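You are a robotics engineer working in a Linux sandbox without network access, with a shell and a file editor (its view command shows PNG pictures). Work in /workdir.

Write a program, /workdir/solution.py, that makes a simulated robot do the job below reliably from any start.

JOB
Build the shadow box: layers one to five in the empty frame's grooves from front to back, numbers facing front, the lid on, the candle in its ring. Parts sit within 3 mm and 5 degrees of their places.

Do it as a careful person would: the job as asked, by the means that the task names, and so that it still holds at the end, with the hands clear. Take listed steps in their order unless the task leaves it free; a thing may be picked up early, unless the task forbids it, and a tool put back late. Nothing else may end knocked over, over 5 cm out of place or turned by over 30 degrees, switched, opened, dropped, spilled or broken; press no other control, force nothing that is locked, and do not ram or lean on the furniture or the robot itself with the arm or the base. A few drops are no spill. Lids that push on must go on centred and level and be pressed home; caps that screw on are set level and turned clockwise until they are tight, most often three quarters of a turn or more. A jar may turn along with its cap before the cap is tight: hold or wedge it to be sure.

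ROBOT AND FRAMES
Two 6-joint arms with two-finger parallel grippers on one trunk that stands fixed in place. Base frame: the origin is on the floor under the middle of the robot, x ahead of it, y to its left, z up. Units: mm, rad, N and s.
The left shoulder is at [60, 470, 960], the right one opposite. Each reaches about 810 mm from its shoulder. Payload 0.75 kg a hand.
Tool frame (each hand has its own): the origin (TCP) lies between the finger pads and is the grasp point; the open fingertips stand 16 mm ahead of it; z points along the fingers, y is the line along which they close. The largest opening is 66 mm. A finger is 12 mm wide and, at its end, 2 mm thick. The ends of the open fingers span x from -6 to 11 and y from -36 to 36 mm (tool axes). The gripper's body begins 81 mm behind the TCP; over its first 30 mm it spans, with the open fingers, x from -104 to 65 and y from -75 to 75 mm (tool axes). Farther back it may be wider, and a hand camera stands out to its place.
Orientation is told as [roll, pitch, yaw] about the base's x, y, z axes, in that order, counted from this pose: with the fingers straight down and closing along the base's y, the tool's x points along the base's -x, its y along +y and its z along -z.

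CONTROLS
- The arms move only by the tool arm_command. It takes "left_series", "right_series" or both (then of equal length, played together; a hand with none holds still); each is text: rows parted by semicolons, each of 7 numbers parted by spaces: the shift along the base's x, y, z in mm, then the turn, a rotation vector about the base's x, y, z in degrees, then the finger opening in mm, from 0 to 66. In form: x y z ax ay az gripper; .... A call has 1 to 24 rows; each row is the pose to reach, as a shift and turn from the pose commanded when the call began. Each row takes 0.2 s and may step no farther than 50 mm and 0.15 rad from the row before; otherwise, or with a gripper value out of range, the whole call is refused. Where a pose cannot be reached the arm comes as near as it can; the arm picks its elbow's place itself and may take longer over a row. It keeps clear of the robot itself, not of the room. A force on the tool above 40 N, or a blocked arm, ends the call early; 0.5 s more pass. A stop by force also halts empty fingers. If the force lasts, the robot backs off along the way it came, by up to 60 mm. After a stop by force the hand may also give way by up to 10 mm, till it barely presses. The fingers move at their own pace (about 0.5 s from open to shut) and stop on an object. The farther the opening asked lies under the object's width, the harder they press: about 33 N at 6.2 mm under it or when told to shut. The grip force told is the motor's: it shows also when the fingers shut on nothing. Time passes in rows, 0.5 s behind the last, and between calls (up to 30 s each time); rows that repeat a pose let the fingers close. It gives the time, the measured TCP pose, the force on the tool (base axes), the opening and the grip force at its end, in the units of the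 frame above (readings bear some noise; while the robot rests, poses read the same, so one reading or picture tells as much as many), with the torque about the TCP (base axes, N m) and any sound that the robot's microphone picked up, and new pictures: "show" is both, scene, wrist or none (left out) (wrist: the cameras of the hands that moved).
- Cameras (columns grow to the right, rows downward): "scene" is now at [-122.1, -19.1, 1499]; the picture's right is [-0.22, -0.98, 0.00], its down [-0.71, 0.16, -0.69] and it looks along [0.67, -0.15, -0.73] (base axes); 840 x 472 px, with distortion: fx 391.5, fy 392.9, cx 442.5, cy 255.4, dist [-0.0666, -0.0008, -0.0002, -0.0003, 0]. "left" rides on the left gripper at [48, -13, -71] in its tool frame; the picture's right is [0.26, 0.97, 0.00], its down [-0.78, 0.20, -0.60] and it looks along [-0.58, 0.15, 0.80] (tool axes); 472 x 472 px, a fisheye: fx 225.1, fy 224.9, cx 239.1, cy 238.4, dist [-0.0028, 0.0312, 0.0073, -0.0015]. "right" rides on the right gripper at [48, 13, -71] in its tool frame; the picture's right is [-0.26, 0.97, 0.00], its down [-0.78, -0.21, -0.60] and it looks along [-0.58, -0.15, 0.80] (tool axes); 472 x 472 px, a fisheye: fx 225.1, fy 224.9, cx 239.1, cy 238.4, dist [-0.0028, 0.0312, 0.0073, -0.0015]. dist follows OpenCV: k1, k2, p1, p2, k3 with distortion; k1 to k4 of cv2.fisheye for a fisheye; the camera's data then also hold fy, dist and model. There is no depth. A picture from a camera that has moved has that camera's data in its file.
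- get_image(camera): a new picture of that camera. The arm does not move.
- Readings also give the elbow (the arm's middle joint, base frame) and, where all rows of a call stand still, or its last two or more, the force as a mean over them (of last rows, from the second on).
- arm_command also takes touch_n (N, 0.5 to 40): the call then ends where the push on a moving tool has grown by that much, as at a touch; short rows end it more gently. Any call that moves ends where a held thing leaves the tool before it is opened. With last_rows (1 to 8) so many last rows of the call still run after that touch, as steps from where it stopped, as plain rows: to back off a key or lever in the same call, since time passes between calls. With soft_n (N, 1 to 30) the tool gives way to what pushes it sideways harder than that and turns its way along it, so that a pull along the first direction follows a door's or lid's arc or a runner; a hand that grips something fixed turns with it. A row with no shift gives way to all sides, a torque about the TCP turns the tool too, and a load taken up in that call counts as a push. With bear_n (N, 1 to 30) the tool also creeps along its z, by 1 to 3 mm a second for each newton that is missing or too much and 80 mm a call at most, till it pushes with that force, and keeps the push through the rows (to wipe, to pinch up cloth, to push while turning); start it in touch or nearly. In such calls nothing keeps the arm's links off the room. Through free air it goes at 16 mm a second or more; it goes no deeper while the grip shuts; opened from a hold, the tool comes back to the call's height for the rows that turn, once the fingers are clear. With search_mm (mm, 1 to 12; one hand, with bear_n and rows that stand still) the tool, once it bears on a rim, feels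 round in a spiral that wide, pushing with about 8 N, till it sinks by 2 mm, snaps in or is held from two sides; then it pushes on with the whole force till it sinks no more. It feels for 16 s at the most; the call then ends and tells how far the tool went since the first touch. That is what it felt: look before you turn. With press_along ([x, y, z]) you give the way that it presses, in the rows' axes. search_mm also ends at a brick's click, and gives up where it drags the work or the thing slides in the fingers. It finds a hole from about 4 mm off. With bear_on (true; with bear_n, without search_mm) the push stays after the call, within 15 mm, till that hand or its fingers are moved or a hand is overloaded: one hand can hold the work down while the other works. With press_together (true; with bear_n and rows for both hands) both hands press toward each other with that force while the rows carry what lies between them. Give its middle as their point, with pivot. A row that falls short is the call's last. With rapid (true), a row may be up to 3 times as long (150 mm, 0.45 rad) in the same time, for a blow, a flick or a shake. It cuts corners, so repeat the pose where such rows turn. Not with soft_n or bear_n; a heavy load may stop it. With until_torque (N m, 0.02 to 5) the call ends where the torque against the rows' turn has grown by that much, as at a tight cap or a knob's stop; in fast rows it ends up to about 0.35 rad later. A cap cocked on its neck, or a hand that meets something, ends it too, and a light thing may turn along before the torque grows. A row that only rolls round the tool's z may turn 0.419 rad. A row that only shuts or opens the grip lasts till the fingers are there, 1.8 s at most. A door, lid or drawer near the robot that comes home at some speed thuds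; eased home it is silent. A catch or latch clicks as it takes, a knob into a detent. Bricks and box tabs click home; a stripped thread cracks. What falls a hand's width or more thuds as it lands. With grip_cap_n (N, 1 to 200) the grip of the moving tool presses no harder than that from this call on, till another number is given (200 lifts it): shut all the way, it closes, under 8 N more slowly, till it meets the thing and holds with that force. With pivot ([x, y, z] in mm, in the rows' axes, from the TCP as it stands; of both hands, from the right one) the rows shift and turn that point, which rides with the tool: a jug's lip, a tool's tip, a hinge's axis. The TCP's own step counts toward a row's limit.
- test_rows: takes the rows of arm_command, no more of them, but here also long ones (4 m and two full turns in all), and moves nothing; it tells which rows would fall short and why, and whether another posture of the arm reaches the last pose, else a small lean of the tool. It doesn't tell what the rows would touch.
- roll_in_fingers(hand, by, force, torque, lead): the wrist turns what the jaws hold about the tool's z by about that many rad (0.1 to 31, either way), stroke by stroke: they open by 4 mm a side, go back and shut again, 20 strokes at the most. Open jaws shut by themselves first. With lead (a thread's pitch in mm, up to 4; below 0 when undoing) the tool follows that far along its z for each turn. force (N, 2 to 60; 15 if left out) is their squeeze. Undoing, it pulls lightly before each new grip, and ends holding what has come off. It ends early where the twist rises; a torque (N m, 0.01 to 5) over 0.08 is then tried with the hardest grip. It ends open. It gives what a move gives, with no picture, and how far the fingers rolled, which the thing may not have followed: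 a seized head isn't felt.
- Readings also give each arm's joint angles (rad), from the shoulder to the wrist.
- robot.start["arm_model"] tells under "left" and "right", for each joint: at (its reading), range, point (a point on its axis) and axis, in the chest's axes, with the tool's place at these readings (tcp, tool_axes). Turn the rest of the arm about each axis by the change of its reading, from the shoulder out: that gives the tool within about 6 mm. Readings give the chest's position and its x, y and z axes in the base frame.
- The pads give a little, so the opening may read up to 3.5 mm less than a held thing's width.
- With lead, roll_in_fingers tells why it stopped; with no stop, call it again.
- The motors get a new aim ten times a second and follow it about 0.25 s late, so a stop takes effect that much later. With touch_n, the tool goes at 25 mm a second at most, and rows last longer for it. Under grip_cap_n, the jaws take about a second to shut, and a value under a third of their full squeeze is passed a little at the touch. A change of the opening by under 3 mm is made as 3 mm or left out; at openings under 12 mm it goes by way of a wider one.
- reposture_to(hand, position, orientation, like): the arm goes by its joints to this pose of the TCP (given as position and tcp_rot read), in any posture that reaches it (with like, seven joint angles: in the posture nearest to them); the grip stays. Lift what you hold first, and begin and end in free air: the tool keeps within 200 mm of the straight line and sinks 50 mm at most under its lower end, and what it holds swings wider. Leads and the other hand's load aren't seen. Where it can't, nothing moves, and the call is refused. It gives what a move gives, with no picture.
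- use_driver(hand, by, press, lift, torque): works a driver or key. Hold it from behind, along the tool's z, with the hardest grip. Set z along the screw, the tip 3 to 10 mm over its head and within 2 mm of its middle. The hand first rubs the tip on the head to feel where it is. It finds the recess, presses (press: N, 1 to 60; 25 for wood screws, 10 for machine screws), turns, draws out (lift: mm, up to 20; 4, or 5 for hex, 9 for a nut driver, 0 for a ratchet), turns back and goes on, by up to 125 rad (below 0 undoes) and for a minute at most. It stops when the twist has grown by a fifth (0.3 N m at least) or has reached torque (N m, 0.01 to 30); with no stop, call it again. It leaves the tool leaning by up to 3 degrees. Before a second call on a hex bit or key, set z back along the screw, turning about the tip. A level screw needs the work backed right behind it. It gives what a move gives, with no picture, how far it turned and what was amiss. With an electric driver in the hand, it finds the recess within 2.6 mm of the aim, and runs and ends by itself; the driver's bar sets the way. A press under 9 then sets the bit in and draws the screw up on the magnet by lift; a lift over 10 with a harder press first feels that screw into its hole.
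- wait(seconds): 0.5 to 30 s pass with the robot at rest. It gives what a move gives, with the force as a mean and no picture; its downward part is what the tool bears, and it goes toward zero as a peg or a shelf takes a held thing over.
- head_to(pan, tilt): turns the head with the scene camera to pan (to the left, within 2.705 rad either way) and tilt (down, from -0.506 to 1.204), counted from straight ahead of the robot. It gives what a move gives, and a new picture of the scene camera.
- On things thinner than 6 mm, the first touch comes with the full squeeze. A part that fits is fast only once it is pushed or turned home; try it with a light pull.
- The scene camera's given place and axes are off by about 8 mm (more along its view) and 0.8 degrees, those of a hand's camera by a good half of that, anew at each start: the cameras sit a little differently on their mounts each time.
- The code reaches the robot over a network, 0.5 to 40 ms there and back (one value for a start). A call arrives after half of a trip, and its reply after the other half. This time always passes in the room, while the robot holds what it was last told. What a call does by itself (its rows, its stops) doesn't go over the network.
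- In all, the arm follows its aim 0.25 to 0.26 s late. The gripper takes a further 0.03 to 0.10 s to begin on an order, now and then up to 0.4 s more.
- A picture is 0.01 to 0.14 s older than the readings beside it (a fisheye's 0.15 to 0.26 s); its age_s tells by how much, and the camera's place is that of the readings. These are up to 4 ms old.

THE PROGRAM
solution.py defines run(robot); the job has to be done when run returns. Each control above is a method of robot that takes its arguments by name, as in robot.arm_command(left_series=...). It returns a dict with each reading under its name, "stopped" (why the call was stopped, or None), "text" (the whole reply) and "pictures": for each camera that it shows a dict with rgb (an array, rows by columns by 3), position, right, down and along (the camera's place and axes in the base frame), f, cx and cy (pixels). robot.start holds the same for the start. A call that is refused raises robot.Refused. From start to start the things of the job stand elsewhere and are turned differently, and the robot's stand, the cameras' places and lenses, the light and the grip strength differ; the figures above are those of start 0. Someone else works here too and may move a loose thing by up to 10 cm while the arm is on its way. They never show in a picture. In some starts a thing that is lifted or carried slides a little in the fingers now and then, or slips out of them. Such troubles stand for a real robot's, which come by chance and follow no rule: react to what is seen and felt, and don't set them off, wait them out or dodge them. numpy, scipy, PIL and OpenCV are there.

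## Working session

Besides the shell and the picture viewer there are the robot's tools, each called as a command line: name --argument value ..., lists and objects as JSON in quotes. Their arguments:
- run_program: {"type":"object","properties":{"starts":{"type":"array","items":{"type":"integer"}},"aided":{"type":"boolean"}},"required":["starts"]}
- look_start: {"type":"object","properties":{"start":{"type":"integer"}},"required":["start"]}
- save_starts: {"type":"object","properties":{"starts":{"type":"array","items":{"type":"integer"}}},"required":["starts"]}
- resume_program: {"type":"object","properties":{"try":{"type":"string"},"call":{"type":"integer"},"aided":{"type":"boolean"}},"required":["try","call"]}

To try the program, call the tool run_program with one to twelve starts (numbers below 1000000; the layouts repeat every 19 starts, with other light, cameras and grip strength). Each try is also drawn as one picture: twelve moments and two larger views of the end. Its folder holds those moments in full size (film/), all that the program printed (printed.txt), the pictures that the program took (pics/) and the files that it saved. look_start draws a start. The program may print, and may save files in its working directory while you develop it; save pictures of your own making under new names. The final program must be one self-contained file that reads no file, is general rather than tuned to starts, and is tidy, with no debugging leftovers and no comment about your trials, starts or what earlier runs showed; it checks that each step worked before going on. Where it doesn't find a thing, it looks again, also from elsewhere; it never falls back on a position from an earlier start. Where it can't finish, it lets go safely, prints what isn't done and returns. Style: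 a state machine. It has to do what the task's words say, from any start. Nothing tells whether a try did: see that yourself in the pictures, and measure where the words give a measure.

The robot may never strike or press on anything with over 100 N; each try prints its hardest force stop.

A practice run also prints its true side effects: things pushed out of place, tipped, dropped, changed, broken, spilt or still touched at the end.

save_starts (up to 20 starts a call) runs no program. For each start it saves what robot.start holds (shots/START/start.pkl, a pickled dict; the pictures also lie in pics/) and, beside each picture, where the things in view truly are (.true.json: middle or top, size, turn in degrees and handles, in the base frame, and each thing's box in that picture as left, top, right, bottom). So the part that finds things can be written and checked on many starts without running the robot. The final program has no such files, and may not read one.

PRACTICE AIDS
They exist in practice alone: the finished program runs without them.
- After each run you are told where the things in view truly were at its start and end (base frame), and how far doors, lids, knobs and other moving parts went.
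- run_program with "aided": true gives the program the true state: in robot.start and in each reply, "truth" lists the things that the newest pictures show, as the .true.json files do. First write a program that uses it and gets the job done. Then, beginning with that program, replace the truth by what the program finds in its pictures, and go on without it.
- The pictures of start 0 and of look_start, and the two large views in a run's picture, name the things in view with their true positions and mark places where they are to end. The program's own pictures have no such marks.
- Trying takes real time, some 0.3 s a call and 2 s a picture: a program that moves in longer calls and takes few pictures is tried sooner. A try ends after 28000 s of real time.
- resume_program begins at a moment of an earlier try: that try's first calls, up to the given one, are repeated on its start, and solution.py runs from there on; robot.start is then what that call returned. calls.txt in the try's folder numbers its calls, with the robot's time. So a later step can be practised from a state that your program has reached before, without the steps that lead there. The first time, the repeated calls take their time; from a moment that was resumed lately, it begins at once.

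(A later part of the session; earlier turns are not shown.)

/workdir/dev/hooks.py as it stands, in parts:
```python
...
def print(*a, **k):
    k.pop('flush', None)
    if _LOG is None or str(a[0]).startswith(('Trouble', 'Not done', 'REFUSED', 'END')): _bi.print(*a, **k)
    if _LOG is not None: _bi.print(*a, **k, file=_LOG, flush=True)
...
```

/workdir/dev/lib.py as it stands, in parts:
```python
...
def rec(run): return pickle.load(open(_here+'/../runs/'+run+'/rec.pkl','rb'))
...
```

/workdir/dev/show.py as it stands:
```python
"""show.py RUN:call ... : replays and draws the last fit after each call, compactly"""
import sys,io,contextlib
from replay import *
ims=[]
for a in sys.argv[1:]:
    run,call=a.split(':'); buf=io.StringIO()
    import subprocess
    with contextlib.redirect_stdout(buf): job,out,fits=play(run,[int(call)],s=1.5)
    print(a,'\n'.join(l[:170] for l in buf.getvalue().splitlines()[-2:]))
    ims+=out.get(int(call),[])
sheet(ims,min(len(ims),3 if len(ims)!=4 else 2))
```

run_program --starts '[19,20,21,23,27,30,31,32]' --aided true

```text
start 19: the program ran to its end; ended at 884 s after 358 calls; force stops 0; side effects: none; picture: runs/017_start19/film.png
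truly, at the start (base frame, mm): empty shadow frame middle [440.0, -121.0, 802.0], turned -64.0 degrees; green scene layer middle [451.0, 65.0, 813.0], turned -90.0 degrees; red scene layer middle [511.0, 65.0, 813.0], turned -90.0 degrees; teal scene layer middle [391.0, 65.0, 813.0], turned -90.0 degrees; purple scene layer middle [481.0, 65.0, 813.0], turned -90.0 degrees; blue scene layer middle [415.0, 65.0, 813.0], turned -90.0 degrees; shadow frame lid middle [408.0, -297.0, 775.0], turned -90.0 degrees; battery candle middle [522.0, -295.0, 793.0], turned -176.0 degrees; slotted layer holder middle [448.0, 65.0, 760.0], turned -90.0 degrees; teal project mat middle [448.0, -160.0, 744.0], turned -90.0 degrees; card scrap middle [630.0, 100.0, 741.0], turned -170.0 degrees; glued sample scene middle [488.0, -472.0, 825.0], turned -90.0 degrees
truly, at the end (base frame, mm): empty shadow frame middle [436.0, -125.0, 802.0], turned -63.0 degrees; green scene layer middle [397.0, -144.0, 817.0], turned -63.0 degrees; red scene layer middle [405.0, -139.0, 817.0], turned -63.0 degrees; teal scene layer middle [415.0, -135.0, 817.0], turned -63.0 degrees; purple scene layer middle [424.0, -131.0, 817.0], turned -63.0 degrees; shadow frame lid middle [414.0, -136.0, 874.0], turned -63.0 degrees; battery candle middle [466.0, -109.0, 805.0], turned 101.0 degrees; glued sample scene middle [488.0, -472.0, 825.0], turned -90.0 degrees
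truly, parts that move: dies drawer slides from 0 (shut) to 304 (open) mm: 0 at the start, 0 to 0 on the way, 0 at the end
Trouble with layer 2: it or the frame is not where it should be
END 359 calls

start 20: the program ran to its end; ended at 168 s after 64 calls; force stops 0; side effects: none; picture: runs/017_start20/film.png
truly, at the start (base frame, mm): empty shadow frame middle [290.0, -68.0, 802.0], turned -90.0 degrees; green scene layer middle [300.0, 117.0, 813.0], turned -90.0 degrees; red scene layer middle [360.0, 118.0, 813.0], turned -90.0 degrees; teal scene layer middle [240.0, 117.0, 813.0], turned -90.0 degrees; purple scene layer middle [330.0, 117.0, 813.0], turned -90.0 degrees; blue scene layer middle [264.0, 117.0, 813.0], turned -90.0 degrees; shadow frame lid middle [258.0, -245.0, 775.0], turned -90.0 degrees; battery candle middle [344.0, -248.0, 793.0], turned -52.0 degrees; slotted layer holder middle [297.0, 117.0, 760.0], turned -90.0 degrees; card scrap middle [480.0, 150.0, 741.0], turned -170.0 degrees; teal project mat middle [298.0, -108.0, 744.0], turned -90.0 degrees; card blank middle [520.0, -50.0, 741.0], turned -86.0 degrees; ink cube middle [590.0, 170.0, 755.0], turned -100.0 degrees; card blank middle [510.0, 310.0, 741.0], turned -91.0 degrees; glued sample scene middle [340.0, -420.0, 825.0], turned -90.0 degrees; rubber stamp middle [490.0, -290.0, 753.0], turned -84.0 degrees
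truly, at the end (base frame, mm): empty shadow frame middle [290.0, -68.0, 802.0], turned -90.0 degrees; green scene layer middle [246.0, -69.0, 817.0], turned -90.0 degrees; red scene layer middle [357.0, 122.0, 813.0], turned -89.0 degrees; teal scene layer middle [237.0, 121.0, 813.0], turned -89.0 degrees; purple scene layer middle [327.0, 122.0, 813.0], turned -89.0 degrees; blue scene layer middle [261.0, 121.0, 813.0], turned -89.0 degrees; shadow frame lid middle [258.0, -245.0, 775.0], turned -90.0 degrees; battery candle middle [344.0, -248.0, 793.0], turned -52.0 degrees; glued sample scene middle [340.0, -420.0, 825.0], turned -90.0 degrees; envelope middle [510.0, -440.0, 741.0], turned -88.0 degrees; card blank middle [510.0, 470.0, 741.0], turned -88.0 degrees; powdered card middle [520.0, -620.0, 741.0], turned -92.0 degrees; rubber stamp middle [490.0, -290.0, 753.0], turned -84.0 degrees; card scrap middle [520.0, 640.0, 741.0], turned -80.0 degrees
Trouble with layer 1: it or the frame is not where it should be
Trouble with layer 1: no grip reaches both places
Trouble with layer 1: no grip reaches both places
Trouble with layer 1: no grip reaches both places
Trouble with layer 1: no grip reaches both places
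Trouble with layer 1: no grip reaches both places
Trouble with layer 1: no grip reaches both places
Trouble with layer 1: no grip reaches both places
Trouble with layer 1: no grip reaches both places
Not done: layer 1, layer 2, layer 3, layer 4, layer 5, the lid, the candle
END 65 calls

start 21: the program ran to its end; ended at 1089 s after 419 calls; force stops 0; side effects: none; picture: runs/017_start21/film.png
truly, at the start (base frame, mm): empty shadow frame middle [296.0, 96.0, 802.0], turned -173.0 degrees; green scene layer middle [301.0, 243.0, 813.0], turned -91.0 degrees; red scene layer middle [361.0, 242.0, 813.0], turned -91.0 degrees; teal scene layer middle [241.0, 244.0, 813.0], turned -91.0 degrees; purple scene layer middle [331.0, 243.0, 813.0], turned -91.0 degrees; blue scene layer middle [266.0, 243.0, 813.0], turned -91.0 degrees; shadow frame lid middle [255.0, -119.0, 775.0], turned -91.0 degrees; battery candle middle [342.0, -112.0, 793.0], turned -163.0 degrees; teal project mat middle [296.0, 18.0, 744.0], turned -91.0 degrees; slotted layer holder middle [298.0, 243.0, 760.0], turned -91.0 degrees; card scrap middle [480.0, 300.0, 741.0], turned -170.0 degrees; ink cube middle [590.0, 320.0, 755.0], turned -100.0 degrees; rubber stamp middle [490.0, -140.0, 753.0], turned -84.0 degrees; card blank middle [510.0, 460.0, 741.0], turned -91.0 degrees; glued sample scene middle [333.0, -294.0, 825.0], turned -91.0 degrees; card blank middle [520.0, 100.0, 741.0], turned -86.0 degrees
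truly, at the end (base frame, mm): empty shadow frame middle [296.0, 94.0, 802.0], turned -173.0 degrees; shadow frame lid middle [293.0, 119.0, 874.0], turned -173.0 degrees; battery candle middle [299.0, 60.0, 805.0], turned -3.0 degrees; glued sample scene middle [333.0, -294.0, 825.0], turned -91.0 degrees; slotted layer holder middle [290.0, 252.0, 760.0], turned -89.0 degrees; card blank middle [510.0, 460.0, 741.0], turned -91.0 degrees; powdered card middle [520.0, -470.0, 741.0], turned -92.0 degrees; card blank middle [510.0, 620.0, 741.0], turned -88.0 degrees; card scrap middle [480.0, 300.0, 741.0], turned -170.0 degrees; card base middle [520.0, -640.0, 741.0], turned -87.0 degrees; envelope middle [510.0, -290.0, 741.0], turned -88.0 degrees
Trouble with the lid: the lid is not where it was
Trouble with the lid: the lid is not where it was
Trouble with the lid: the lid is not where it was
Trouble with the lid: the lid is not where it was
Trouble with the lid: the lid is not where it was
Trouble with the lid: the lid is not where it was
Trouble with the lid: the lid is not where it was
END 420 calls

start 23: the program ran to its end; ended at 867 s after 330 calls; force stops 0; side effects: none; picture: runs/017_start23/film.png
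truly, at the start (base frame, mm): empty shadow frame middle [369.0, 41.0, 802.0], turned 99.0 degrees; green scene layer middle [401.0, 212.0, 813.0], turned -91.0 degrees; red scene layer middle [461.0, 211.0, 813.0], turned -91.0 degrees; teal scene layer middle [341.0, 212.0, 813.0], turned -91.0 degrees; purple scene layer middle [431.0, 211.0, 813.0], turned -91.0 degrees; blue scene layer middle [366.0, 212.0, 813.0], turned -91.0 degrees; shadow frame lid middle [354.0, -150.0, 775.0], turned -91.0 degrees; battery candle middle [455.0, -134.0, 793.0], turned 179.0 degrees; teal project mat middle [396.0, -13.0, 744.0], turned -91.0 degrees; glued sample scene middle [433.0, -326.0, 825.0], turned -91.0 degrees; rubber stamp middle [590.0, -190.0, 753.0], turned -84.0 degrees; slotted layer holder middle [398.0, 212.0, 760.0], turned -91.0 degrees; rubber stamp middle [650.0, -120.0, 753.0], turned -90.0 degrees; card blank middle [620.0, 50.0, 741.0], turned -86.0 degrees; envelope middle [610.0, -340.0, 741.0], turned -88.0 degrees
truly, at the end (base frame, mm): empty shadow frame middle [369.0, 41.0, 802.0], turned 99.0 degrees; shadow frame lid middle [394.0, 45.0, 874.0], turned -81.0 degrees; battery candle middle [335.0, 35.0, 805.0], turned -160.0 degrees; glued sample scene middle [433.0, -326.0, 825.0], turned -91.0 degrees; slotted layer holder middle [379.0, 224.0, 760.0], turned -90.0 degrees
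END 331 calls

start 27: the program ran to its end; ended at 804 s after 316 calls; force stops 0; side effects: none; picture: runs/017_start27/film.png
truly, at the start (base frame, mm): empty shadow frame middle [293.0, 65.0, 802.0], turned -89.0 degrees; green scene layer middle [302.0, 250.0, 813.0], turned -89.0 degrees; red scene layer middle [362.0, 251.0, 813.0], turned -89.0 degrees; teal scene layer middle [241.0, 250.0, 813.0], turned -89.0 degrees; purple scene layer middle [331.0, 251.0, 813.0], turned -89.0 degrees; blue scene layer middle [266.0, 250.0, 813.0], turned -89.0 degrees; shadow frame lid middle [262.0, -112.0, 775.0], turned -89.0 degrees; battery candle middle [362.0, -94.0, 793.0], turned -179.0 degrees; teal project mat middle [301.0, 25.0, 744.0], turned -89.0 degrees; card blank middle [520.0, 50.0, 741.0], turned -86.0 degrees; rubber stamp middle [550.0, -120.0, 753.0], turned -90.0 degrees; rubber stamp middle [490.0, -190.0, 753.0], turned -84.0 degrees; glued sample scene middle [344.0, -286.0, 825.0], turned -89.0 degrees; slotted layer holder middle [299.0, 250.0, 760.0], turned -89.0 degrees; card scrap middle [480.0, 250.0, 741.0], turned -170.0 degrees; card blank middle [510.0, 410.0, 741.0], turned -91.0 degrees
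truly, at the end (base frame, mm): empty shadow frame middle [293.0, 65.0, 802.0], turned -90.0 degrees; green scene layer middle [250.0, 64.0, 817.0], turned -90.0 degrees; red scene layer middle [259.0, 64.0, 817.0], turned -90.0 degrees; teal scene layer middle [269.0, 65.0, 817.0], turned -90.0 degrees; shadow frame lid middle [268.0, 65.0, 874.0], turned -90.0 degrees; battery candle middle [326.0, 66.0, 805.0], turned 60.0 degrees; glued sample scene middle [344.0, -286.0, 825.0], turned -89.0 degrees; slotted layer holder middle [285.0, 261.0, 760.0], turned -89.0 degrees; powdered card middle [520.0, -520.0, 741.0], turned -92.0 degrees; card blank middle [510.0, 570.0, 741.0], turned -88.0 degrees; card blank middle [510.0, 410.0, 741.0], turned -91.0 degrees; envelope middle [510.0, -340.0, 741.0], turned -88.0 degrees; card base middle [520.0, -690.0, 741.0], turned -87.0 degrees; card scrap middle [480.0, 250.0, 741.0], turned -170.0 degrees
END 317 calls

start 30: the program ran to its end; ended at 945 s after 348 calls; force stops 0; side effects: none; picture: runs/017_start30/film.png
truly, at the start (base frame, mm): empty shadow frame middle [294.0, -28.0, 802.0], turned -91.0 degrees; green scene layer middle [307.0, 157.0, 813.0], turned -91.0 degrees; red scene layer middle [367.0, 156.0, 813.0], turned -91.0 degrees; teal scene layer middle [247.0, 158.0, 813.0], turned -91.0 degrees; purple scene layer middle [337.0, 157.0, 813.0], turned -91.0 degrees; blue scene layer middle [271.0, 157.0, 813.0], turned -91.0 degrees; shadow frame lid middle [260.0, -205.0, 775.0], turned -91.0 degrees; battery candle middle [360.0, -189.0, 793.0], turned 179.0 degrees; slotted layer holder middle [304.0, 157.0, 760.0], turned -91.0 degrees; card scrap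 middle [480.0, 200.0, 741.0], turned -170.0 degrees; teal project mat middle [302.0, -68.0, 744.0], turned -91.0 degrees; glued sample scene middle [339.0, -380.0, 825.0], turned -91.0 degrees; ink cube middle [590.0, 220.0, 755.0], turned -100.0 degrees; card blank middle [520.0, 0.0, 741.0], turned -86.0 degrees; card blank middle [510.0, 360.0, 741.0], turned -91.0 degrees; rubber stamp middle [490.0, -240.0, 753.0], turned -84.0 degrees
truly, at the end (base frame, mm): empty shadow frame middle [295.0, -28.0, 802.0], turned -91.0 degrees; green scene layer middle [251.0, -28.0, 817.0], turned -91.0 degrees; red scene layer middle [261.0, -28.0, 817.0], turned -91.0 degrees; teal scene layer middle [271.0, -27.0, 817.0], turned -91.0 degrees; purple scene layer middle [281.0, -27.0, 817.0], turned -91.0 degrees; blue scene layer middle [291.0, -27.0, 817.0], turned -91.0 degrees; shadow frame lid middle [260.0, -205.0, 775.0], turned -91.0 degrees; battery candle middle [360.0, -189.0, 793.0], turned 179.0 degrees; teal project mat middle [302.0, -68.0, 744.0], turned -91.0 degrees; glued sample scene middle [339.0, -380.0, 825.0], turned -91.0 degrees; rubber stamp middle [490.0, -240.0, 753.0], turned -84.0 degrees; rubber stamp middle [550.0, -170.0, 753.0], turned -90.0 degrees; envelope middle [510.0, -390.0, 741.0], turned -88.0 degrees; card blank middle [520.0, 0.0, 741.0], turned -86.0 degrees; slotted layer holder middle [294.0, 161.0, 760.0], turned -90.0 degrees; card blank middle [510.0, 520.0, 741.0], turned -88.0 degrees
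Trouble with the lid: the lid is not where it was
Trouble with the lid: the lid is not where it was
Trouble with the lid: the lid is not where it was
Trouble with the lid: the lid is not where it was
Trouble with the lid: the lid is not where it was
Trouble with the lid: the lid is not where it was
Trouble with the lid: the lid is not where it was
Trouble with the lid: the lid is not where it was
Trouble with the lid: the lid is not where it was
Not done: the lid, the candle
END 349 calls

start 31: the program ran to its end; ended at 160 s after 62 calls; force stops 0; side effects: none; picture: runs/017_start31/film.png
truly, at the start (base frame, mm): empty shadow frame middle [290.0, -35.0, 802.0], turned -89.0 degrees; green scene layer middle [298.0, 150.0, 813.0], turned -89.0 degrees; red scene layer middle [358.0, 151.0, 813.0], turned -89.0 degrees; teal scene layer middle [238.0, 149.0, 813.0], turned -89.0 degrees; purple scene layer middle [328.0, 150.0, 813.0], turned -89.0 degrees; blue scene layer middle [262.0, 149.0, 813.0], turned -89.0 degrees; shadow frame lid middle [260.0, -213.0, 775.0], turned -89.0 degrees; battery candle middle [360.0, -194.0, 793.0], turned -179.0 degrees; slotted layer holder middle [295.0, 150.0, 760.0], turned -89.0 degrees; teal project mat middle [298.0, -75.0, 744.0], turned -89.0 degrees; glued sample scene middle [344.0, -386.0, 825.0], turned -89.0 degrees; rubber stamp middle [490.0, -240.0, 753.0], turned -84.0 degrees; card scrap middle [480.0, 200.0, 741.0], turned -170.0 degrees; rubber stamp middle [550.0, -170.0, 753.0], turned -90.0 degrees; card blank middle [520.0, 0.0, 741.0], turned -86.0 degrees; ink cube middle [590.0, 220.0, 755.0], turned -100.0 degrees
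truly, at the end (base frame, mm): empty shadow frame middle [290.0, -35.0, 802.0], turned -89.0 degrees; green scene layer middle [246.0, -35.0, 817.0], turned -89.0 degrees; red scene layer middle [356.0, 154.0, 813.0], turned -89.0 degrees; teal scene layer middle [236.0, 151.0, 813.0], turned -89.0 degrees; purple scene layer middle [325.0, 154.0, 813.0], turned -89.0 degrees; blue scene layer middle [259.0, 152.0, 813.0], turned -89.0 degrees; shadow frame lid middle [260.0, -213.0, 775.0], turned -89.0 degrees; battery candle middle [360.0, -194.0, 793.0], turned -179.0 degrees; glued sample scene middle [344.0, -386.0, 825.0], turned -89.0 degrees; powdered card middle [520.0, -570.0, 741.0], turned -92.0 degrees; envelope middle [510.0, -390.0, 741.0], turned -88.0 degrees; card blank middle [510.0, 520.0, 741.0], turned -88.0 degrees; card blank middle [510.0, 360.0, 741.0], turned -91.0 degrees; rubber stamp middle [490.0, -240.0, 753.0], turned -84.0 degrees
Trouble with layer 1: it or the frame is not where it should be
Trouble with layer 1: no grip reaches both places
Trouble with layer 1: no grip reaches both places
Trouble with layer 1: no grip reaches both places
Trouble with layer 1: no grip reaches both places
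Trouble with layer 1: no grip reaches both places
Trouble with layer 1: no grip reaches both places
Trouble with layer 1: no grip reaches both places
Trouble with layer 1: no grip reaches both places
Not done: layer 1, layer 2, layer 3, layer 4, layer 5, the lid, the candle
END 63 calls

start 32: the program ran to its end; ended at 661 s after 262 calls; force stops 0; side effects: none; picture: runs/017_start32/film.png
truly, at the start (base frame, mm): empty shadow frame middle [385.0, -94.0, 802.0], turned -89.0 degrees; green scene layer middle [392.0, 91.0, 813.0], turned -89.0 degrees; red scene layer middle [452.0, 92.0, 813.0], turned -89.0 degrees; teal scene layer middle [332.0, 90.0, 813.0], turned -89.0 degrees; purple scene layer middle [422.0, 91.0, 813.0], turned -89.0 degrees; blue scene layer middle [357.0, 90.0, 813.0], turned -89.0 degrees; shadow frame lid middle [355.0, -272.0, 775.0], turned -89.0 degrees; battery candle middle [455.0, -253.0, 793.0], turned -179.0 degrees; glued sample scene middle [439.0, -445.0, 825.0], turned -89.0 degrees; slotted layer holder middle [389.0, 91.0, 760.0], turned -89.0 degrees; teal project mat middle [393.0, -134.0, 744.0], turned -89.0 degrees; rubber stamp middle [590.0, -290.0, 753.0], turned -84.0 degrees; rubber stamp middle [650.0, -220.0, 753.0], turned -90.0 degrees; card scrap middle [580.0, 150.0, 741.0], turned -170.0 degrees; envelope middle [610.0, -440.0, 741.0], turned -88.0 degrees; card blank middle [620.0, -50.0, 741.0], turned -86.0 degrees
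truly, at the end (base frame, mm): empty shadow frame middle [385.0, -94.0, 802.0], turned -89.0 degrees; green scene layer middle [341.0, -95.0, 817.0], turned -89.0 degrees; red scene layer middle [352.0, -94.0, 817.0], turned -89.0 degrees; teal scene layer middle [361.0, -94.0, 817.0], turned -89.0 degrees; purple scene layer middle [371.0, -94.0, 817.0], turned -89.0 degrees; blue scene layer middle [382.0, -94.0, 817.0], turned -89.0 degrees; shadow frame lid middle [355.0, -272.0, 775.0], turned -89.0 degrees; battery candle middle [455.0, -253.0, 793.0], turned -179.0 degrees; glued sample scene middle [439.0, -445.0, 825.0], turned -89.0 degrees
truly, parts that move: dies drawer slides from 0 (shut) to 304 (open) mm: 0 at the start, 0 to 0 on the way, 0 at the end
Trouble with layer 5: it or the frame is not where it should be
Trouble with layer 5: no grip reaches both places
Trouble with layer 5: no grip reaches both places
Trouble with layer 5: no grip reaches both places
Trouble with layer 5: no grip reaches both places
Trouble with layer 5: no grip reaches both places
Trouble with layer 5: no grip reaches both places
Trouble with layer 5: no grip reaches both places
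Trouble with layer 5: no grip reaches both places
Not done: layer 5, the lid, the candle
END 263 calls
```

```bash
cd /workdir/runs && for s in 19 20 31 32; do echo == $s; grep -m1 -B7 "^Trouble" 017_start$s/log.txt | cut -c1-200; done; for s in 21 30; do echo == $s; grep -B4 "^Trouble" 017_start$s/log.txt | head -16 | cut -c1-200; done; echo; grep -h -A2 "\] check" 017_*/log.txt | grep "watch q" | cut -c1-110
```

```text
== 19
   [77] watch q [75 83 76] n [216 277 288] feet [ -0.   -0.5 100. ] rot [-0.5 -0.2  0.1] hold [-0.   0.1 -2.4] [ 0.  -0.4 -0.1]
        TRUE-mine [ 0.5 -0.  -0.5] yaw 0 tilt 1
[77 35s] insert 2
   inserted to 20.4 [ 0.3 -0.3 20.4] Fz 2.1 release
[86 36s] release 2
   grip left 12.0 -> 12.4
[88 36s] check 2
Trouble with layer 2: it or the frame is not where it should be
== 20
   [37] watch q [92 80 89] n [436 418 260] feet [-0.6 -1.  98.9] rot [-0.4 -0.1 -0.2] hold [-2.4 -0.  -0.9] [0.1 0.7 0. ]
        TRUE-mine [-0.4  0.2 -0.4] yaw 0 tilt 1
[37 23s] insert 1
   inserted to 8.0 [-0.3 -0.8  8. ] Fz 1.1 release
[47 23s] release 1
   grip left 12.0 -> 12.4
[49 23s] check 1
Trouble with layer 1: it or the frame is not where it should be
== 31
   [36] watch q [88 78 79] n [437 267 341] feet [-0.4  0.8 97.5] rot [0.1 0.1 0.2] hold [-0.9 -0.2 -2. ] [ 0.   1.1 -0. ]
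        TRUE-mine [-0.4  0.8  0.1] yaw 0 tilt 0
[36 22s] insert 1
   inserted to 9.9 [-0.2  0.1  9.9] Fz 2.6 release
[46 22s] release 1
   grip left 12.0 -> 12.5
[48 22s] check 1
Trouble with layer 1: it or the frame is not where it should be
== 32
   [234] watch q [90 92 91] n [343 267  78] feet [-0.3  1.1 99.6] rot [0.2 0.1 0.1] hold [-0.6  0.3 -2.1] [-0.3  1.2  0. ]
        TRUE-mine [ 0.1 -0.3 -1.1] yaw 0 tilt 0
[234 75s] insert 5
   inserted to 3.2 [-1.5 -0.   3.2] Fz 2.4 release
[245 75s] release 5
   grip right 12.0 -> 11.5
[247 75s] check 5
Trouble with layer 5: it or the frame is not where it should be
== 21
      settle x1 left [-1.2 -0.5  0.8] Fz 1.8
   reg mat 0.78 sample 0.90 frame 0.82 lid 0.72 cam [0.  0.  0.  0.  0.1 0.2]
   reg mat 0.76 sample 0.90 frame 0.82 lid 0.72 cam [0.  0.  0.1 0.  0.1 0.2]
   reg mat 0.76 sample 0.90 frame 0.82 lid 0.72 cam [0.  0.  0.1 0.  0.1 0.2]
Trouble with the lid: the lid is not where it was
--
      settle x1 left [-0.5  1.3 -0.9] Fz 2.8
   reg mat 0.72 sample 0.96 frame 0.87 lid 0.72 cam [-0.  -0.  -0.1  0.2 -0.3 -0.2]
   reg mat 0.71 sample 0.96 frame 0.87 lid 0.72 cam [-0.  -0.  -0.1  0.2 -0.3 -0.2]
   reg mat 0.72 sample 0.96 frame 0.87 lid 0.72 cam [-0.  -0.  -0.1  0.2 -0.3 -0.2]
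Trouble with the lid: the lid is not where it was
--
      settle x1 left [0.2 0.2 1.3] Fz 1.5
   reg mat 0.75 sample 0.93 frame 0.87 lid 0.71 cam [-0.   0.  -0.1 -0.  -0.6  0.2]
   reg mat 0.77 sample 0.93 frame 0.87 lid 0.72 cam [-0.   0.  -0.1  0.  -0.7  0.2]
   reg mat 0.76 sample 0.93 frame 0.87 lid 0.72 cam [-0.   0.  -0.1 -0.  -0.7  0.2]
== 30
[259 91s] reach lid
   reg mat 0.80 sample 0.56 frame 1.00 lid 0.74 candle 0.99 cam [-0.  -0.1 -0.1 -1.1 -3.3 -2.4]
   reg mat 0.80 sample 0.56 frame 1.00 lid 0.73 candle 0.99 cam [-0.  -0.1 -0.1 -1.2 -3.5 -2.6]
   reg mat 0.80 sample 0.56 frame 1.00 lid 0.74 candle 0.99 cam [-0.  -0.1 -0.1 -1.2 -3.6 -2.7]
Trouble with the lid: the lid is not where it was
--
      settle x2 right [-1.   1.   0.2] Fz 2.6
   reg mat 0.97 sample 0.67 lid 0.67 candle 0.97 cam [ 0.  -0.1  0.2  1.  -0.2  0.4]
   reg mat 0.97 sample 0.59 lid 0.66 candle 0.97 cam [ 0.   0.2 -0.3  0.2  0.   0.6]
   reg mat 0.97 sample 0.65 lid 0.67 candle 0.97 cam [ 0.  -0.1  0.2  1.2 -0.2  0.4]
Trouble with the lid: the lid is not where it was
--
      settle x1 right [1.3 0.1 0.4] Fz 2.5
   reg mat 0.90 sample 0.83 lid 0.63 candle 0.81 cam [-0.3 -0.2 -0.1  0.7 -1.6  0.2]
   reg mat 0.91 sample 0.83 lid 0.63 candle 0.82 cam [-0.4 -0.2 -0.1  0.9 -1.7  0.2]
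   reg mat 0.90 sample 0.83 lid 0.63 candle 0.81 cam [-0.4 -0.3 -0.1  0.9 -1.7  0.2]

   [49] watch q [79 87 83] n [278 377  55] feet [ 0.1  0.1 -0.1] rot [-0.1  0.2 -0.1] hold [-0.  0.  0.] [0. 0
   [134] watch q [84 89 49] n [371 218  19] feet [-0.1  0.1  0.7] rot [-0.  -0.1 -0.1] hold [0. 0. 0.] [0. 0. 
   [178] watch q [82 92 65] n [381 183  20] feet [0.2 0.1 1.1] rot [0.  0.1 0. ] hold [0. 0. 0.] [0. 0. 0.]
   [222] watch q [80 83 81] n [404 372  20] feet [ 0.5 -0.1  1.3] rot [ 0.2  0.1 -0. ] hold [ 0. -0.  0.] [ 0.
   [271] watch q [84 93 51] n [317 313  16] feet [ 0.2 -0.1  1.4] rot [0.1 0.1 0. ] hold [-0.  0.  0.] [0. 0. 
   [313] watch q [85 96 93 94] n [234 123 142 165] feet [0.2 0.5 0.2] rot [-0.1  0.   0. ] hold [ 0. -0.  0.] 
   [352] watch q [95 87 85 87] n [279 278  40  64] feet [-0.3 -0.3 -0.6] rot [-0.   0.3 -0. ] hold [0. 0. 0.] 
   [45] watch q [92 64 72] n [395 234  58] feet [-0.6  0.   0.1] rot [-0.  -0.1  0.1] hold [0. 0. 0.] [0. 0. 0
   [90] watch q [90 88 71] n [448 216  71] feet [-0.1  0.1  0.8] rot [-0.  -0.   0.1] hold [0. 0. 0.] [0. 0. 0
   [134] watch q [92 86 79] n [420 287  21] feet [-0.3  0.   0. ] rot [-0.  -0.3  0. ] hold [-0.  0.  0.] [0. 
   [176] watch q [94 82 79] n [454 390  17] feet [-0.4 -0.1  0. ] rot [ 0.  -0.3  0. ] hold [-0.  0.  0.] [0. 
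   [221] watch q [92 95 62] n [415 303  13] feet [ 0.4  0.2 -0. ] rot [-0.1  0.2  0. ] hold [-0.  0.  0.] [0. 
   [372] watch q [84  0 94 98] n [294   0 177 175] feet [0.2 1.  1.5] rot [ 0.5  0.1 -0. ] hold [0. 0. 0.] [0.
   [412] watch q [90 70 80 67] n [ 68 112  24  67] feet [ 0.2 -0.2 -1. ] rot [0.1 0.3 0. ] hold [0. 0. 0.] [0.
   [52] watch q [92 71 82] n [552 140  68] feet [ 0.1 -0.1  0.2] rot [ 0.1 -0.1 -0.1] hold [0. 0. 0.] [0. 0. 0
   [103] watch q [94 77 79] n [480 250  61] feet [0.5 0.  0.6] rot [ 0.   0.1 -0.1] hold [0. 0. 0.] [0. 0. 0.]
   [154] watch q [97 83 81] n [519 308  61] feet [0.4 0.1 1.2] rot [-0.1  0.2 -0.1] hold [-0.  0.  0.] [0. 0. 
   [202] watch q [96 80 86] n [463 439  18] feet [ 0.1  0.  -0.5] rot [-0.   0.1  0. ] hold [-0.  0.  0.] [0. 
   [248] watch q [98 84 61] n [440 286  18] feet [0.1 0.  0. ] rot [-0.  0.  0.] hold [-0.  0.  0.] [0. 0. 0.]
   [285] watch q [75 91 89 90] n [184  33 131 154] feet [-0.  -0.5 -0.5] rot [-0.7 -0.   0.1] hold [ 0. -0. -0
   [326] watch q [96 70 86 65] n [206  91  43  95] feet [-0.5  0.2 -0.1] rot [-0.1  0.   0. ] hold [0. 0. 0.] 
   [50] watch q [82 75 88] n [481 213  55] feet [ 0.1 -0.1 -0.9] rot [ 0.  -0.1 -0.1] hold [0. 0. 0.] [0. 0. 0
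   [98] watch q [68 82 51] n [201 204  36] feet [0.4 0.2 0.5] rot [-0.1  0.2 -0. ] hold [0. 0. 0.] [0. 0. 0.]
   [141] watch q [96 81 65] n [366 289  30] feet [-0.   0.1  0.2] rot [-0.1 -0.  -0. ] hold [0. 0. 0.] [0. 0. 
   [184] watch q [94 87 83] n [379 328  42] feet [-0.2  0.4  0.1] rot [-0.1 -0.1  0. ] hold [0. 0. 0.] [0. 0. 
   [232] watch q [95 89 65] n [352 366  39] feet [-0.2  0.3 -0.2] rot [-0.1 -0.1  0.1] hold [-0.  0.  0.] [0. 
   [275] watch q [ 72 100  83  99] n [173  40 141 155] feet [-0.4 -0.4 -0.4] rot [-0.5 -0.3  0. ] hold [0. 0. 
   [311] watch q [84 79 69 78] n [282 303  42  63] feet [ 0.1  0.  -0.5] rot [ 0.2  0.3 -0. ] hold [0. 0. 0.] 
   [48] watch q [53 86 83] n [385 236  42] feet [-0.1  0.1  0.2] rot [-0.2  0.3 -0.1] hold [0. 0. 0.] [0. 0. 0
   [108] watch q [56 82 58] n [236 325  57] feet [0.2 0.3 0.4] rot [-0.1  0.1 -0.1] hold [0. 0. 0.] [ 0. -0.  
   [155] watch q [95 88 52] n [419 306  66] feet [-0.2  0.1  0.7] rot [-0.1 -0.1 -0. ] hold [-0.  0.  0.] [-0.
   [204] watch q [87 97 78] n [317 197  29] feet [-0.1  0.1  0.8] rot [-0.1 -0.1  0. ] hold [0. 0. 0.] [0. 0. 
   [254] watch q [93 96 72] n [356 346  13] feet [-0.2  0.   0.8] rot [-0.  -0.1  0. ] hold [0. 0. 0.] [0. 0. 
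   [55] watch q [86 80 82] n [494 293  83] feet [-0.3 -0.7 -0.3] rot [-0.7 -0.  -0.4] hold [0. 0. 0.] [ 0.  0.
   [100] watch q [96 87 73] n [399 306  51] feet [-0.4  0.5  0.3] rot [-0.1 -0.2 -0.1] hold [0. 0. 0.] [0. 0. 
   [147] watch q [79 84 55] n [359 272  34] feet [-0.4  0.3  0.4] rot [-0.1 -0.2  0. ] hold [0. 0. 0.] [0. 0. 
   [200] watch q [83 85 85] n [382 482  23] feet [ 0.   0.2 -0.1] rot [-0.  -0.   0.1] hold [-0.  0. -0.] [0. 
```

```bash
cd /workdir/dev && export OMP_NUM_THREADS=1 && grep -n -m1 -B3 "lid is not where" ../runs/017_start21/log.txt | head -2; for s in 21 30; do grep -A1 "^Trouble" ../runs/017_start$s/log.txt | grep back_off | tr '\n' ' '; echo; done; python show.py 017_start20:51 017_start32:249 2>&1 | tail -5
```

```text
209-   reg mat 0.78 sample 0.90 frame 0.82 lid 0.72 cam [0.  0.  0.  0.  0.1 0.2]
210-   reg mat 0.76 sample 0.90 frame 0.82 lid 0.72 cam [0.  0.  0.1 0.  0.1 0.2]
[235 90s] back_off lid [250 97s] back_off lid [265 104s] back_off lid [279 112s] back_off lid [294 119s] back_off lid [309 127s] back_off lid [326 134s] back_off lid 
[261 94s] back_off lid [268 101s] back_off lid [279 108s] back_off lid [292 115s] back_off lid [306 124s] back_off lid [316 130s] back_off lid [327 137s] back_off lid [337 144s] back_off lid 
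017_start20:51 Trouble with layer 1: it or the frame is not where it should be
[51 2s] back_off 1
017_start32:249 Trouble with layer 5: it or the frame is not where it should be
[249 4s] back_off 5
```

View /workdir/v/a.png

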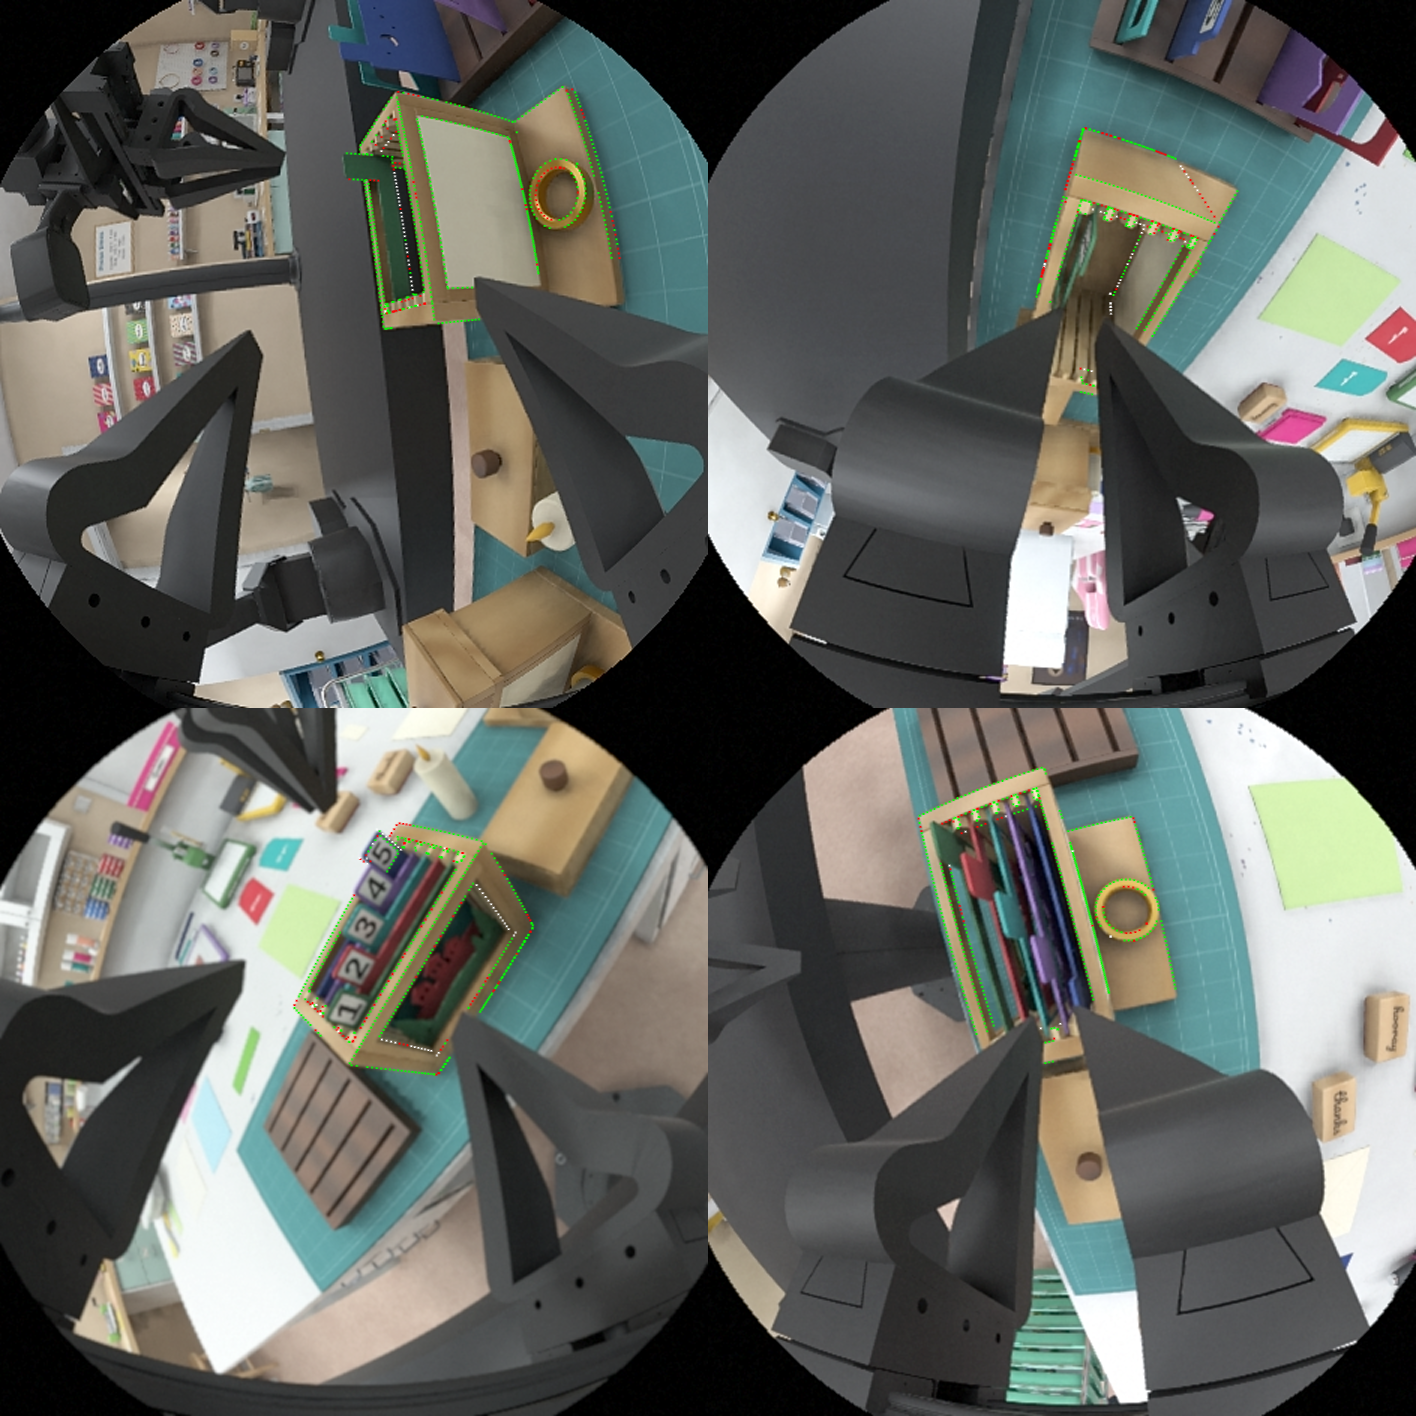

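```bash
cd /workdir/dev && export OMP_NUM_THREADS=1 && python show.py 017_start21:235 017_start30:261 017_start30:279 017_start30:292 2>&1 | tail -8 | cut -c1-100
```

```text
017_start21:235 Trouble with the lid: the lid is not where it was
[235 4s] back_off lid
017_start30:261 Trouble with the lid: the lid is not where it was
[261 9s] back_off lid
017_start30:279 Trouble with the lid: the lid is not where it was
[279 14s] back_off lid
017_start30:292 Trouble with the lid: the lid is not where it was
[292 19s] back_off lid
```

View /workdir/v/a.png

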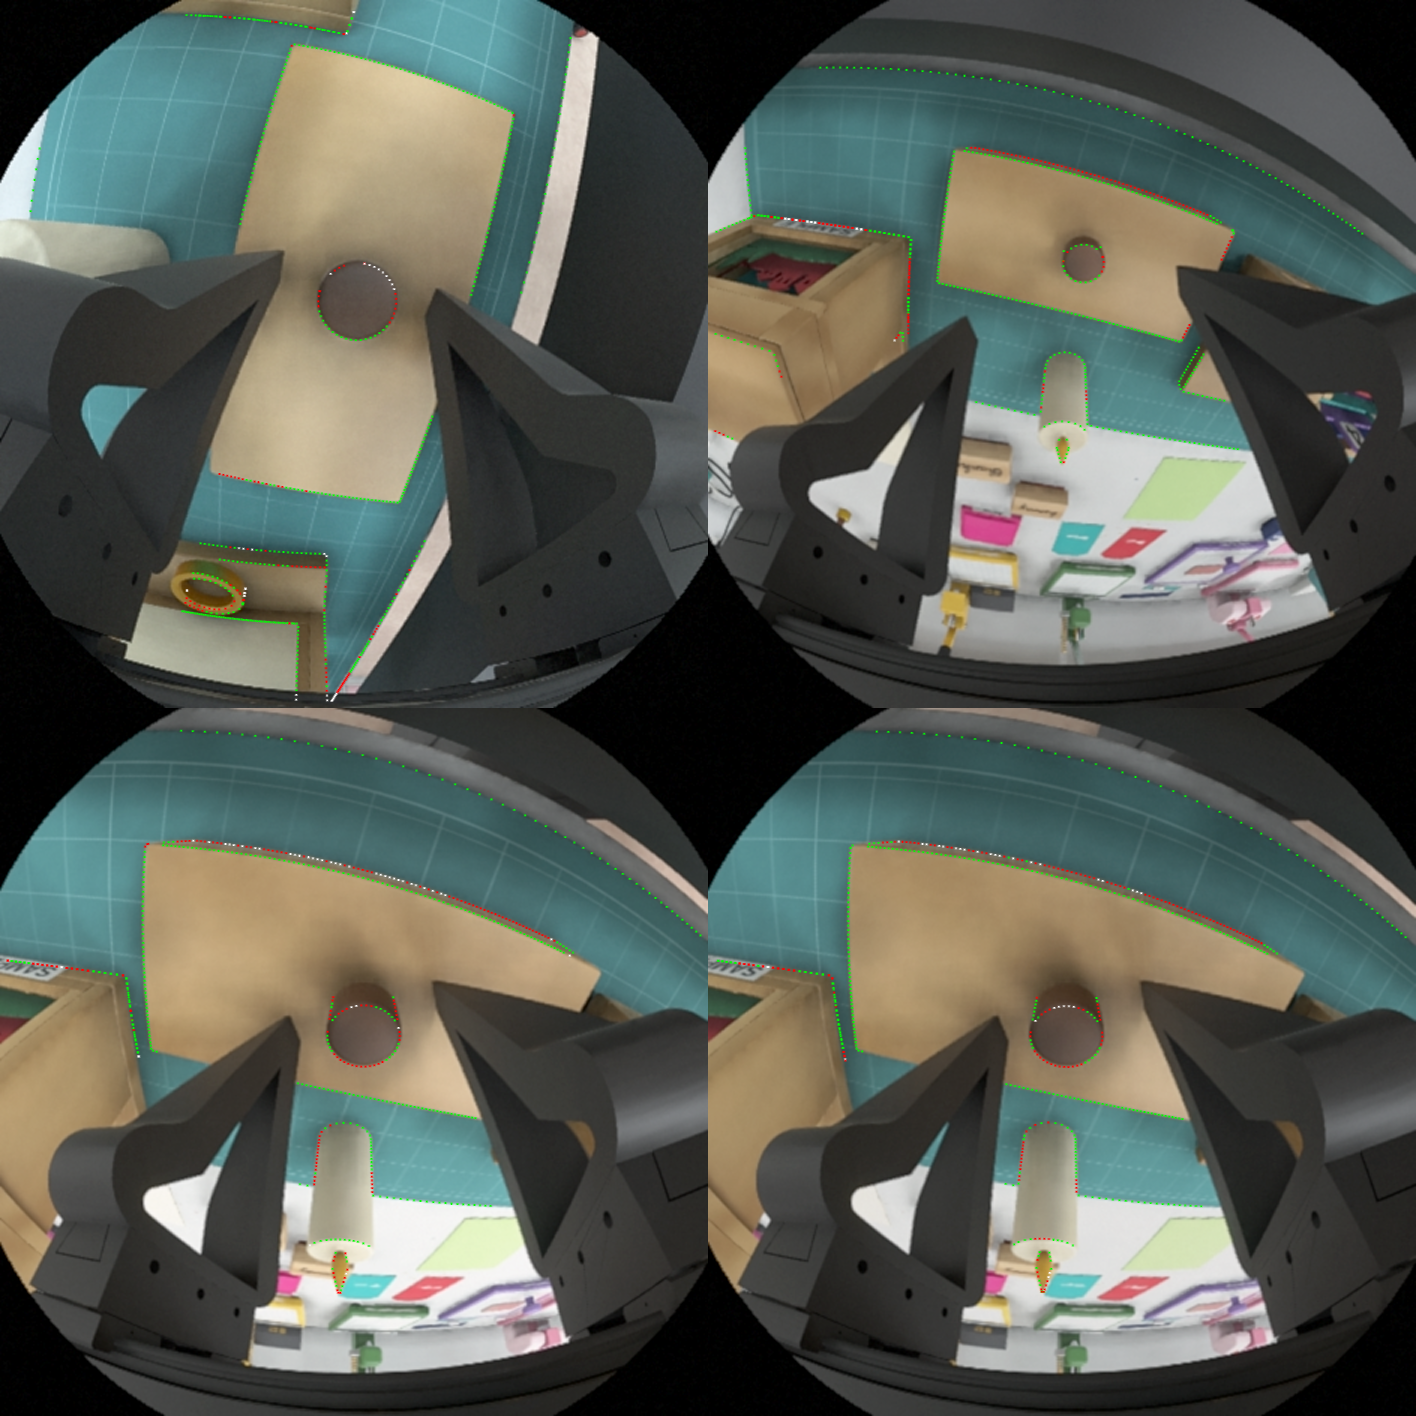

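```bash
cd /workdir/dev && export OMP_NUM_THREADS=1 && cat > t31.py <<'E'
"""white estimates per picture"""
from lib import *
import sys
for run in sys.argv[1:]:
    R=rec(run)
    for cam in ('left','right','scene'):
        W=[]
        for k,(n,kw,r) in enumerate(R):
            if isinstance(r,str) or cam not in (r.get('pictures') or {}): continue
            rgb=np.asarray(r['pictures'][cam]['rgb'],np.float32); pale=rgb.min(2); b=pale>=.8*np.percentile(pale,97); w=np.median(rgb[b],axis=0); W.append([k,w.mean(),w[0]/w[1],w[2]/w[1]])
        W=np.array(W); print(run,cam,len(W),'start',W[0,1:],'median',np.median(W[:,1:],0),'min',W[:,1:].min(0),'max',W[:,1:].max(0),'worst',W[np.abs(W[:,2]-np.median(W[:,2])).argmax(),0])
E
python t31.py 017_start21 017_start30 017_start19 017_start23 017_start27 016_start0
```

```text
017_start21 left 74 start [233.33   0.92   1.03] median [212.     0.92   1.03] min [149.67   0.9    0.81] max [248.67   1.09   1.04] worst 235.0
017_start21 right 42 start [221.     0.99   0.98] median [248.     1.     0.99] min [183.     0.96   0.77] max [254.67   1.15   1.  ] worst 407.0
017_start21 scene 15 start [230.     1.02   0.98] median [225.33   1.01   0.98] min [225.33   1.01   0.98] max [230.     1.02   0.98] worst 0.0
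017_start30 left 39 start [253.67   1.     1.  ] median [253.67   0.99   1.  ] min [235.67   0.96   1.  ] max [254.67   1.     1.  ] worst 168.0
017_start30 right 54 start [198.67   0.99   0.99] median [204.     0.99   0.99] min [146.67   0.97   0.89] max [245.     1.05   1.  ] worst 133.0
017_start30 scene 15 start [210.67   0.93   1.02] median [207.33   0.93   1.02] min [207.     0.93   1.02] max [210.67   0.93   1.02] worst 5.0
017_start19 left 49 start [213.     1.03   0.96] median [202.67   1.02   0.96] min [175.     1.01   0.95] max [225.     1.03   0.97] worst 222.0
017_start19 right 57 start [204.     1.     0.99] median [206.   1.   1.] min [139.     0.97   0.84] max [241.33   1.15   1.  ] worst 285.0
017_start19 scene 9 start [204.67   0.96   1.  ] median [198.67   0.97   1.  ] min [198.33   0.96   1.  ] max [204.67   0.97   1.  ] worst 0.0
017_start23 left 51 start [242.     1.     0.97] median [216.     0.99   0.97] min [174.     0.98   0.96] max [242.     1.     0.97] worst 0.0
017_start23 right 43 start [203.     1.05   0.95] median [226.     1.05   0.95] min [148.67   1.02   0.7 ] max [246.     1.29   0.96] worst 317.0
017_start23 scene 8 start [231.33   0.97   1.04] median [216.5    0.97   1.04] min [216.     0.97   1.04] max [231.33   0.97   1.05] worst 59.0
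017_start27 left 56 start [237.67   0.97   1.01] median [225.     0.96   1.02] min [153.     0.93   0.89] max [248.33   1.06   1.03] worst 310.0
017_start27 right 41 start [225.     0.96   1.01] median [209.     0.97   1.01] min [173.67   0.95   1.  ] max [234.     0.98   1.02] worst 258.0
017_start27 scene 8 start [199.67   0.96   1.03] median [186.33   0.95   1.04] min [186.33   0.95   1.03] max [199.67   0.96   1.04] worst 0.0
016_start0 left 47 start [233.67   0.97   1.03] median [235.     0.97   1.02] min [213.     0.95   1.  ] max [253.33   0.99   1.03] worst 226.0
016_start0 right 52 start [210.67   0.98   0.99] median [216.17   0.98   1.  ] min [155.33   0.96   0.83] max [246.     1.15   1.01] worst 257.0
016_start0 scene 16 start [242.     0.93   1.02] median [237.33   0.93   1.02] min [234.33   0.93   1.02] max [242.     0.94   1.02] worst 61.0
```

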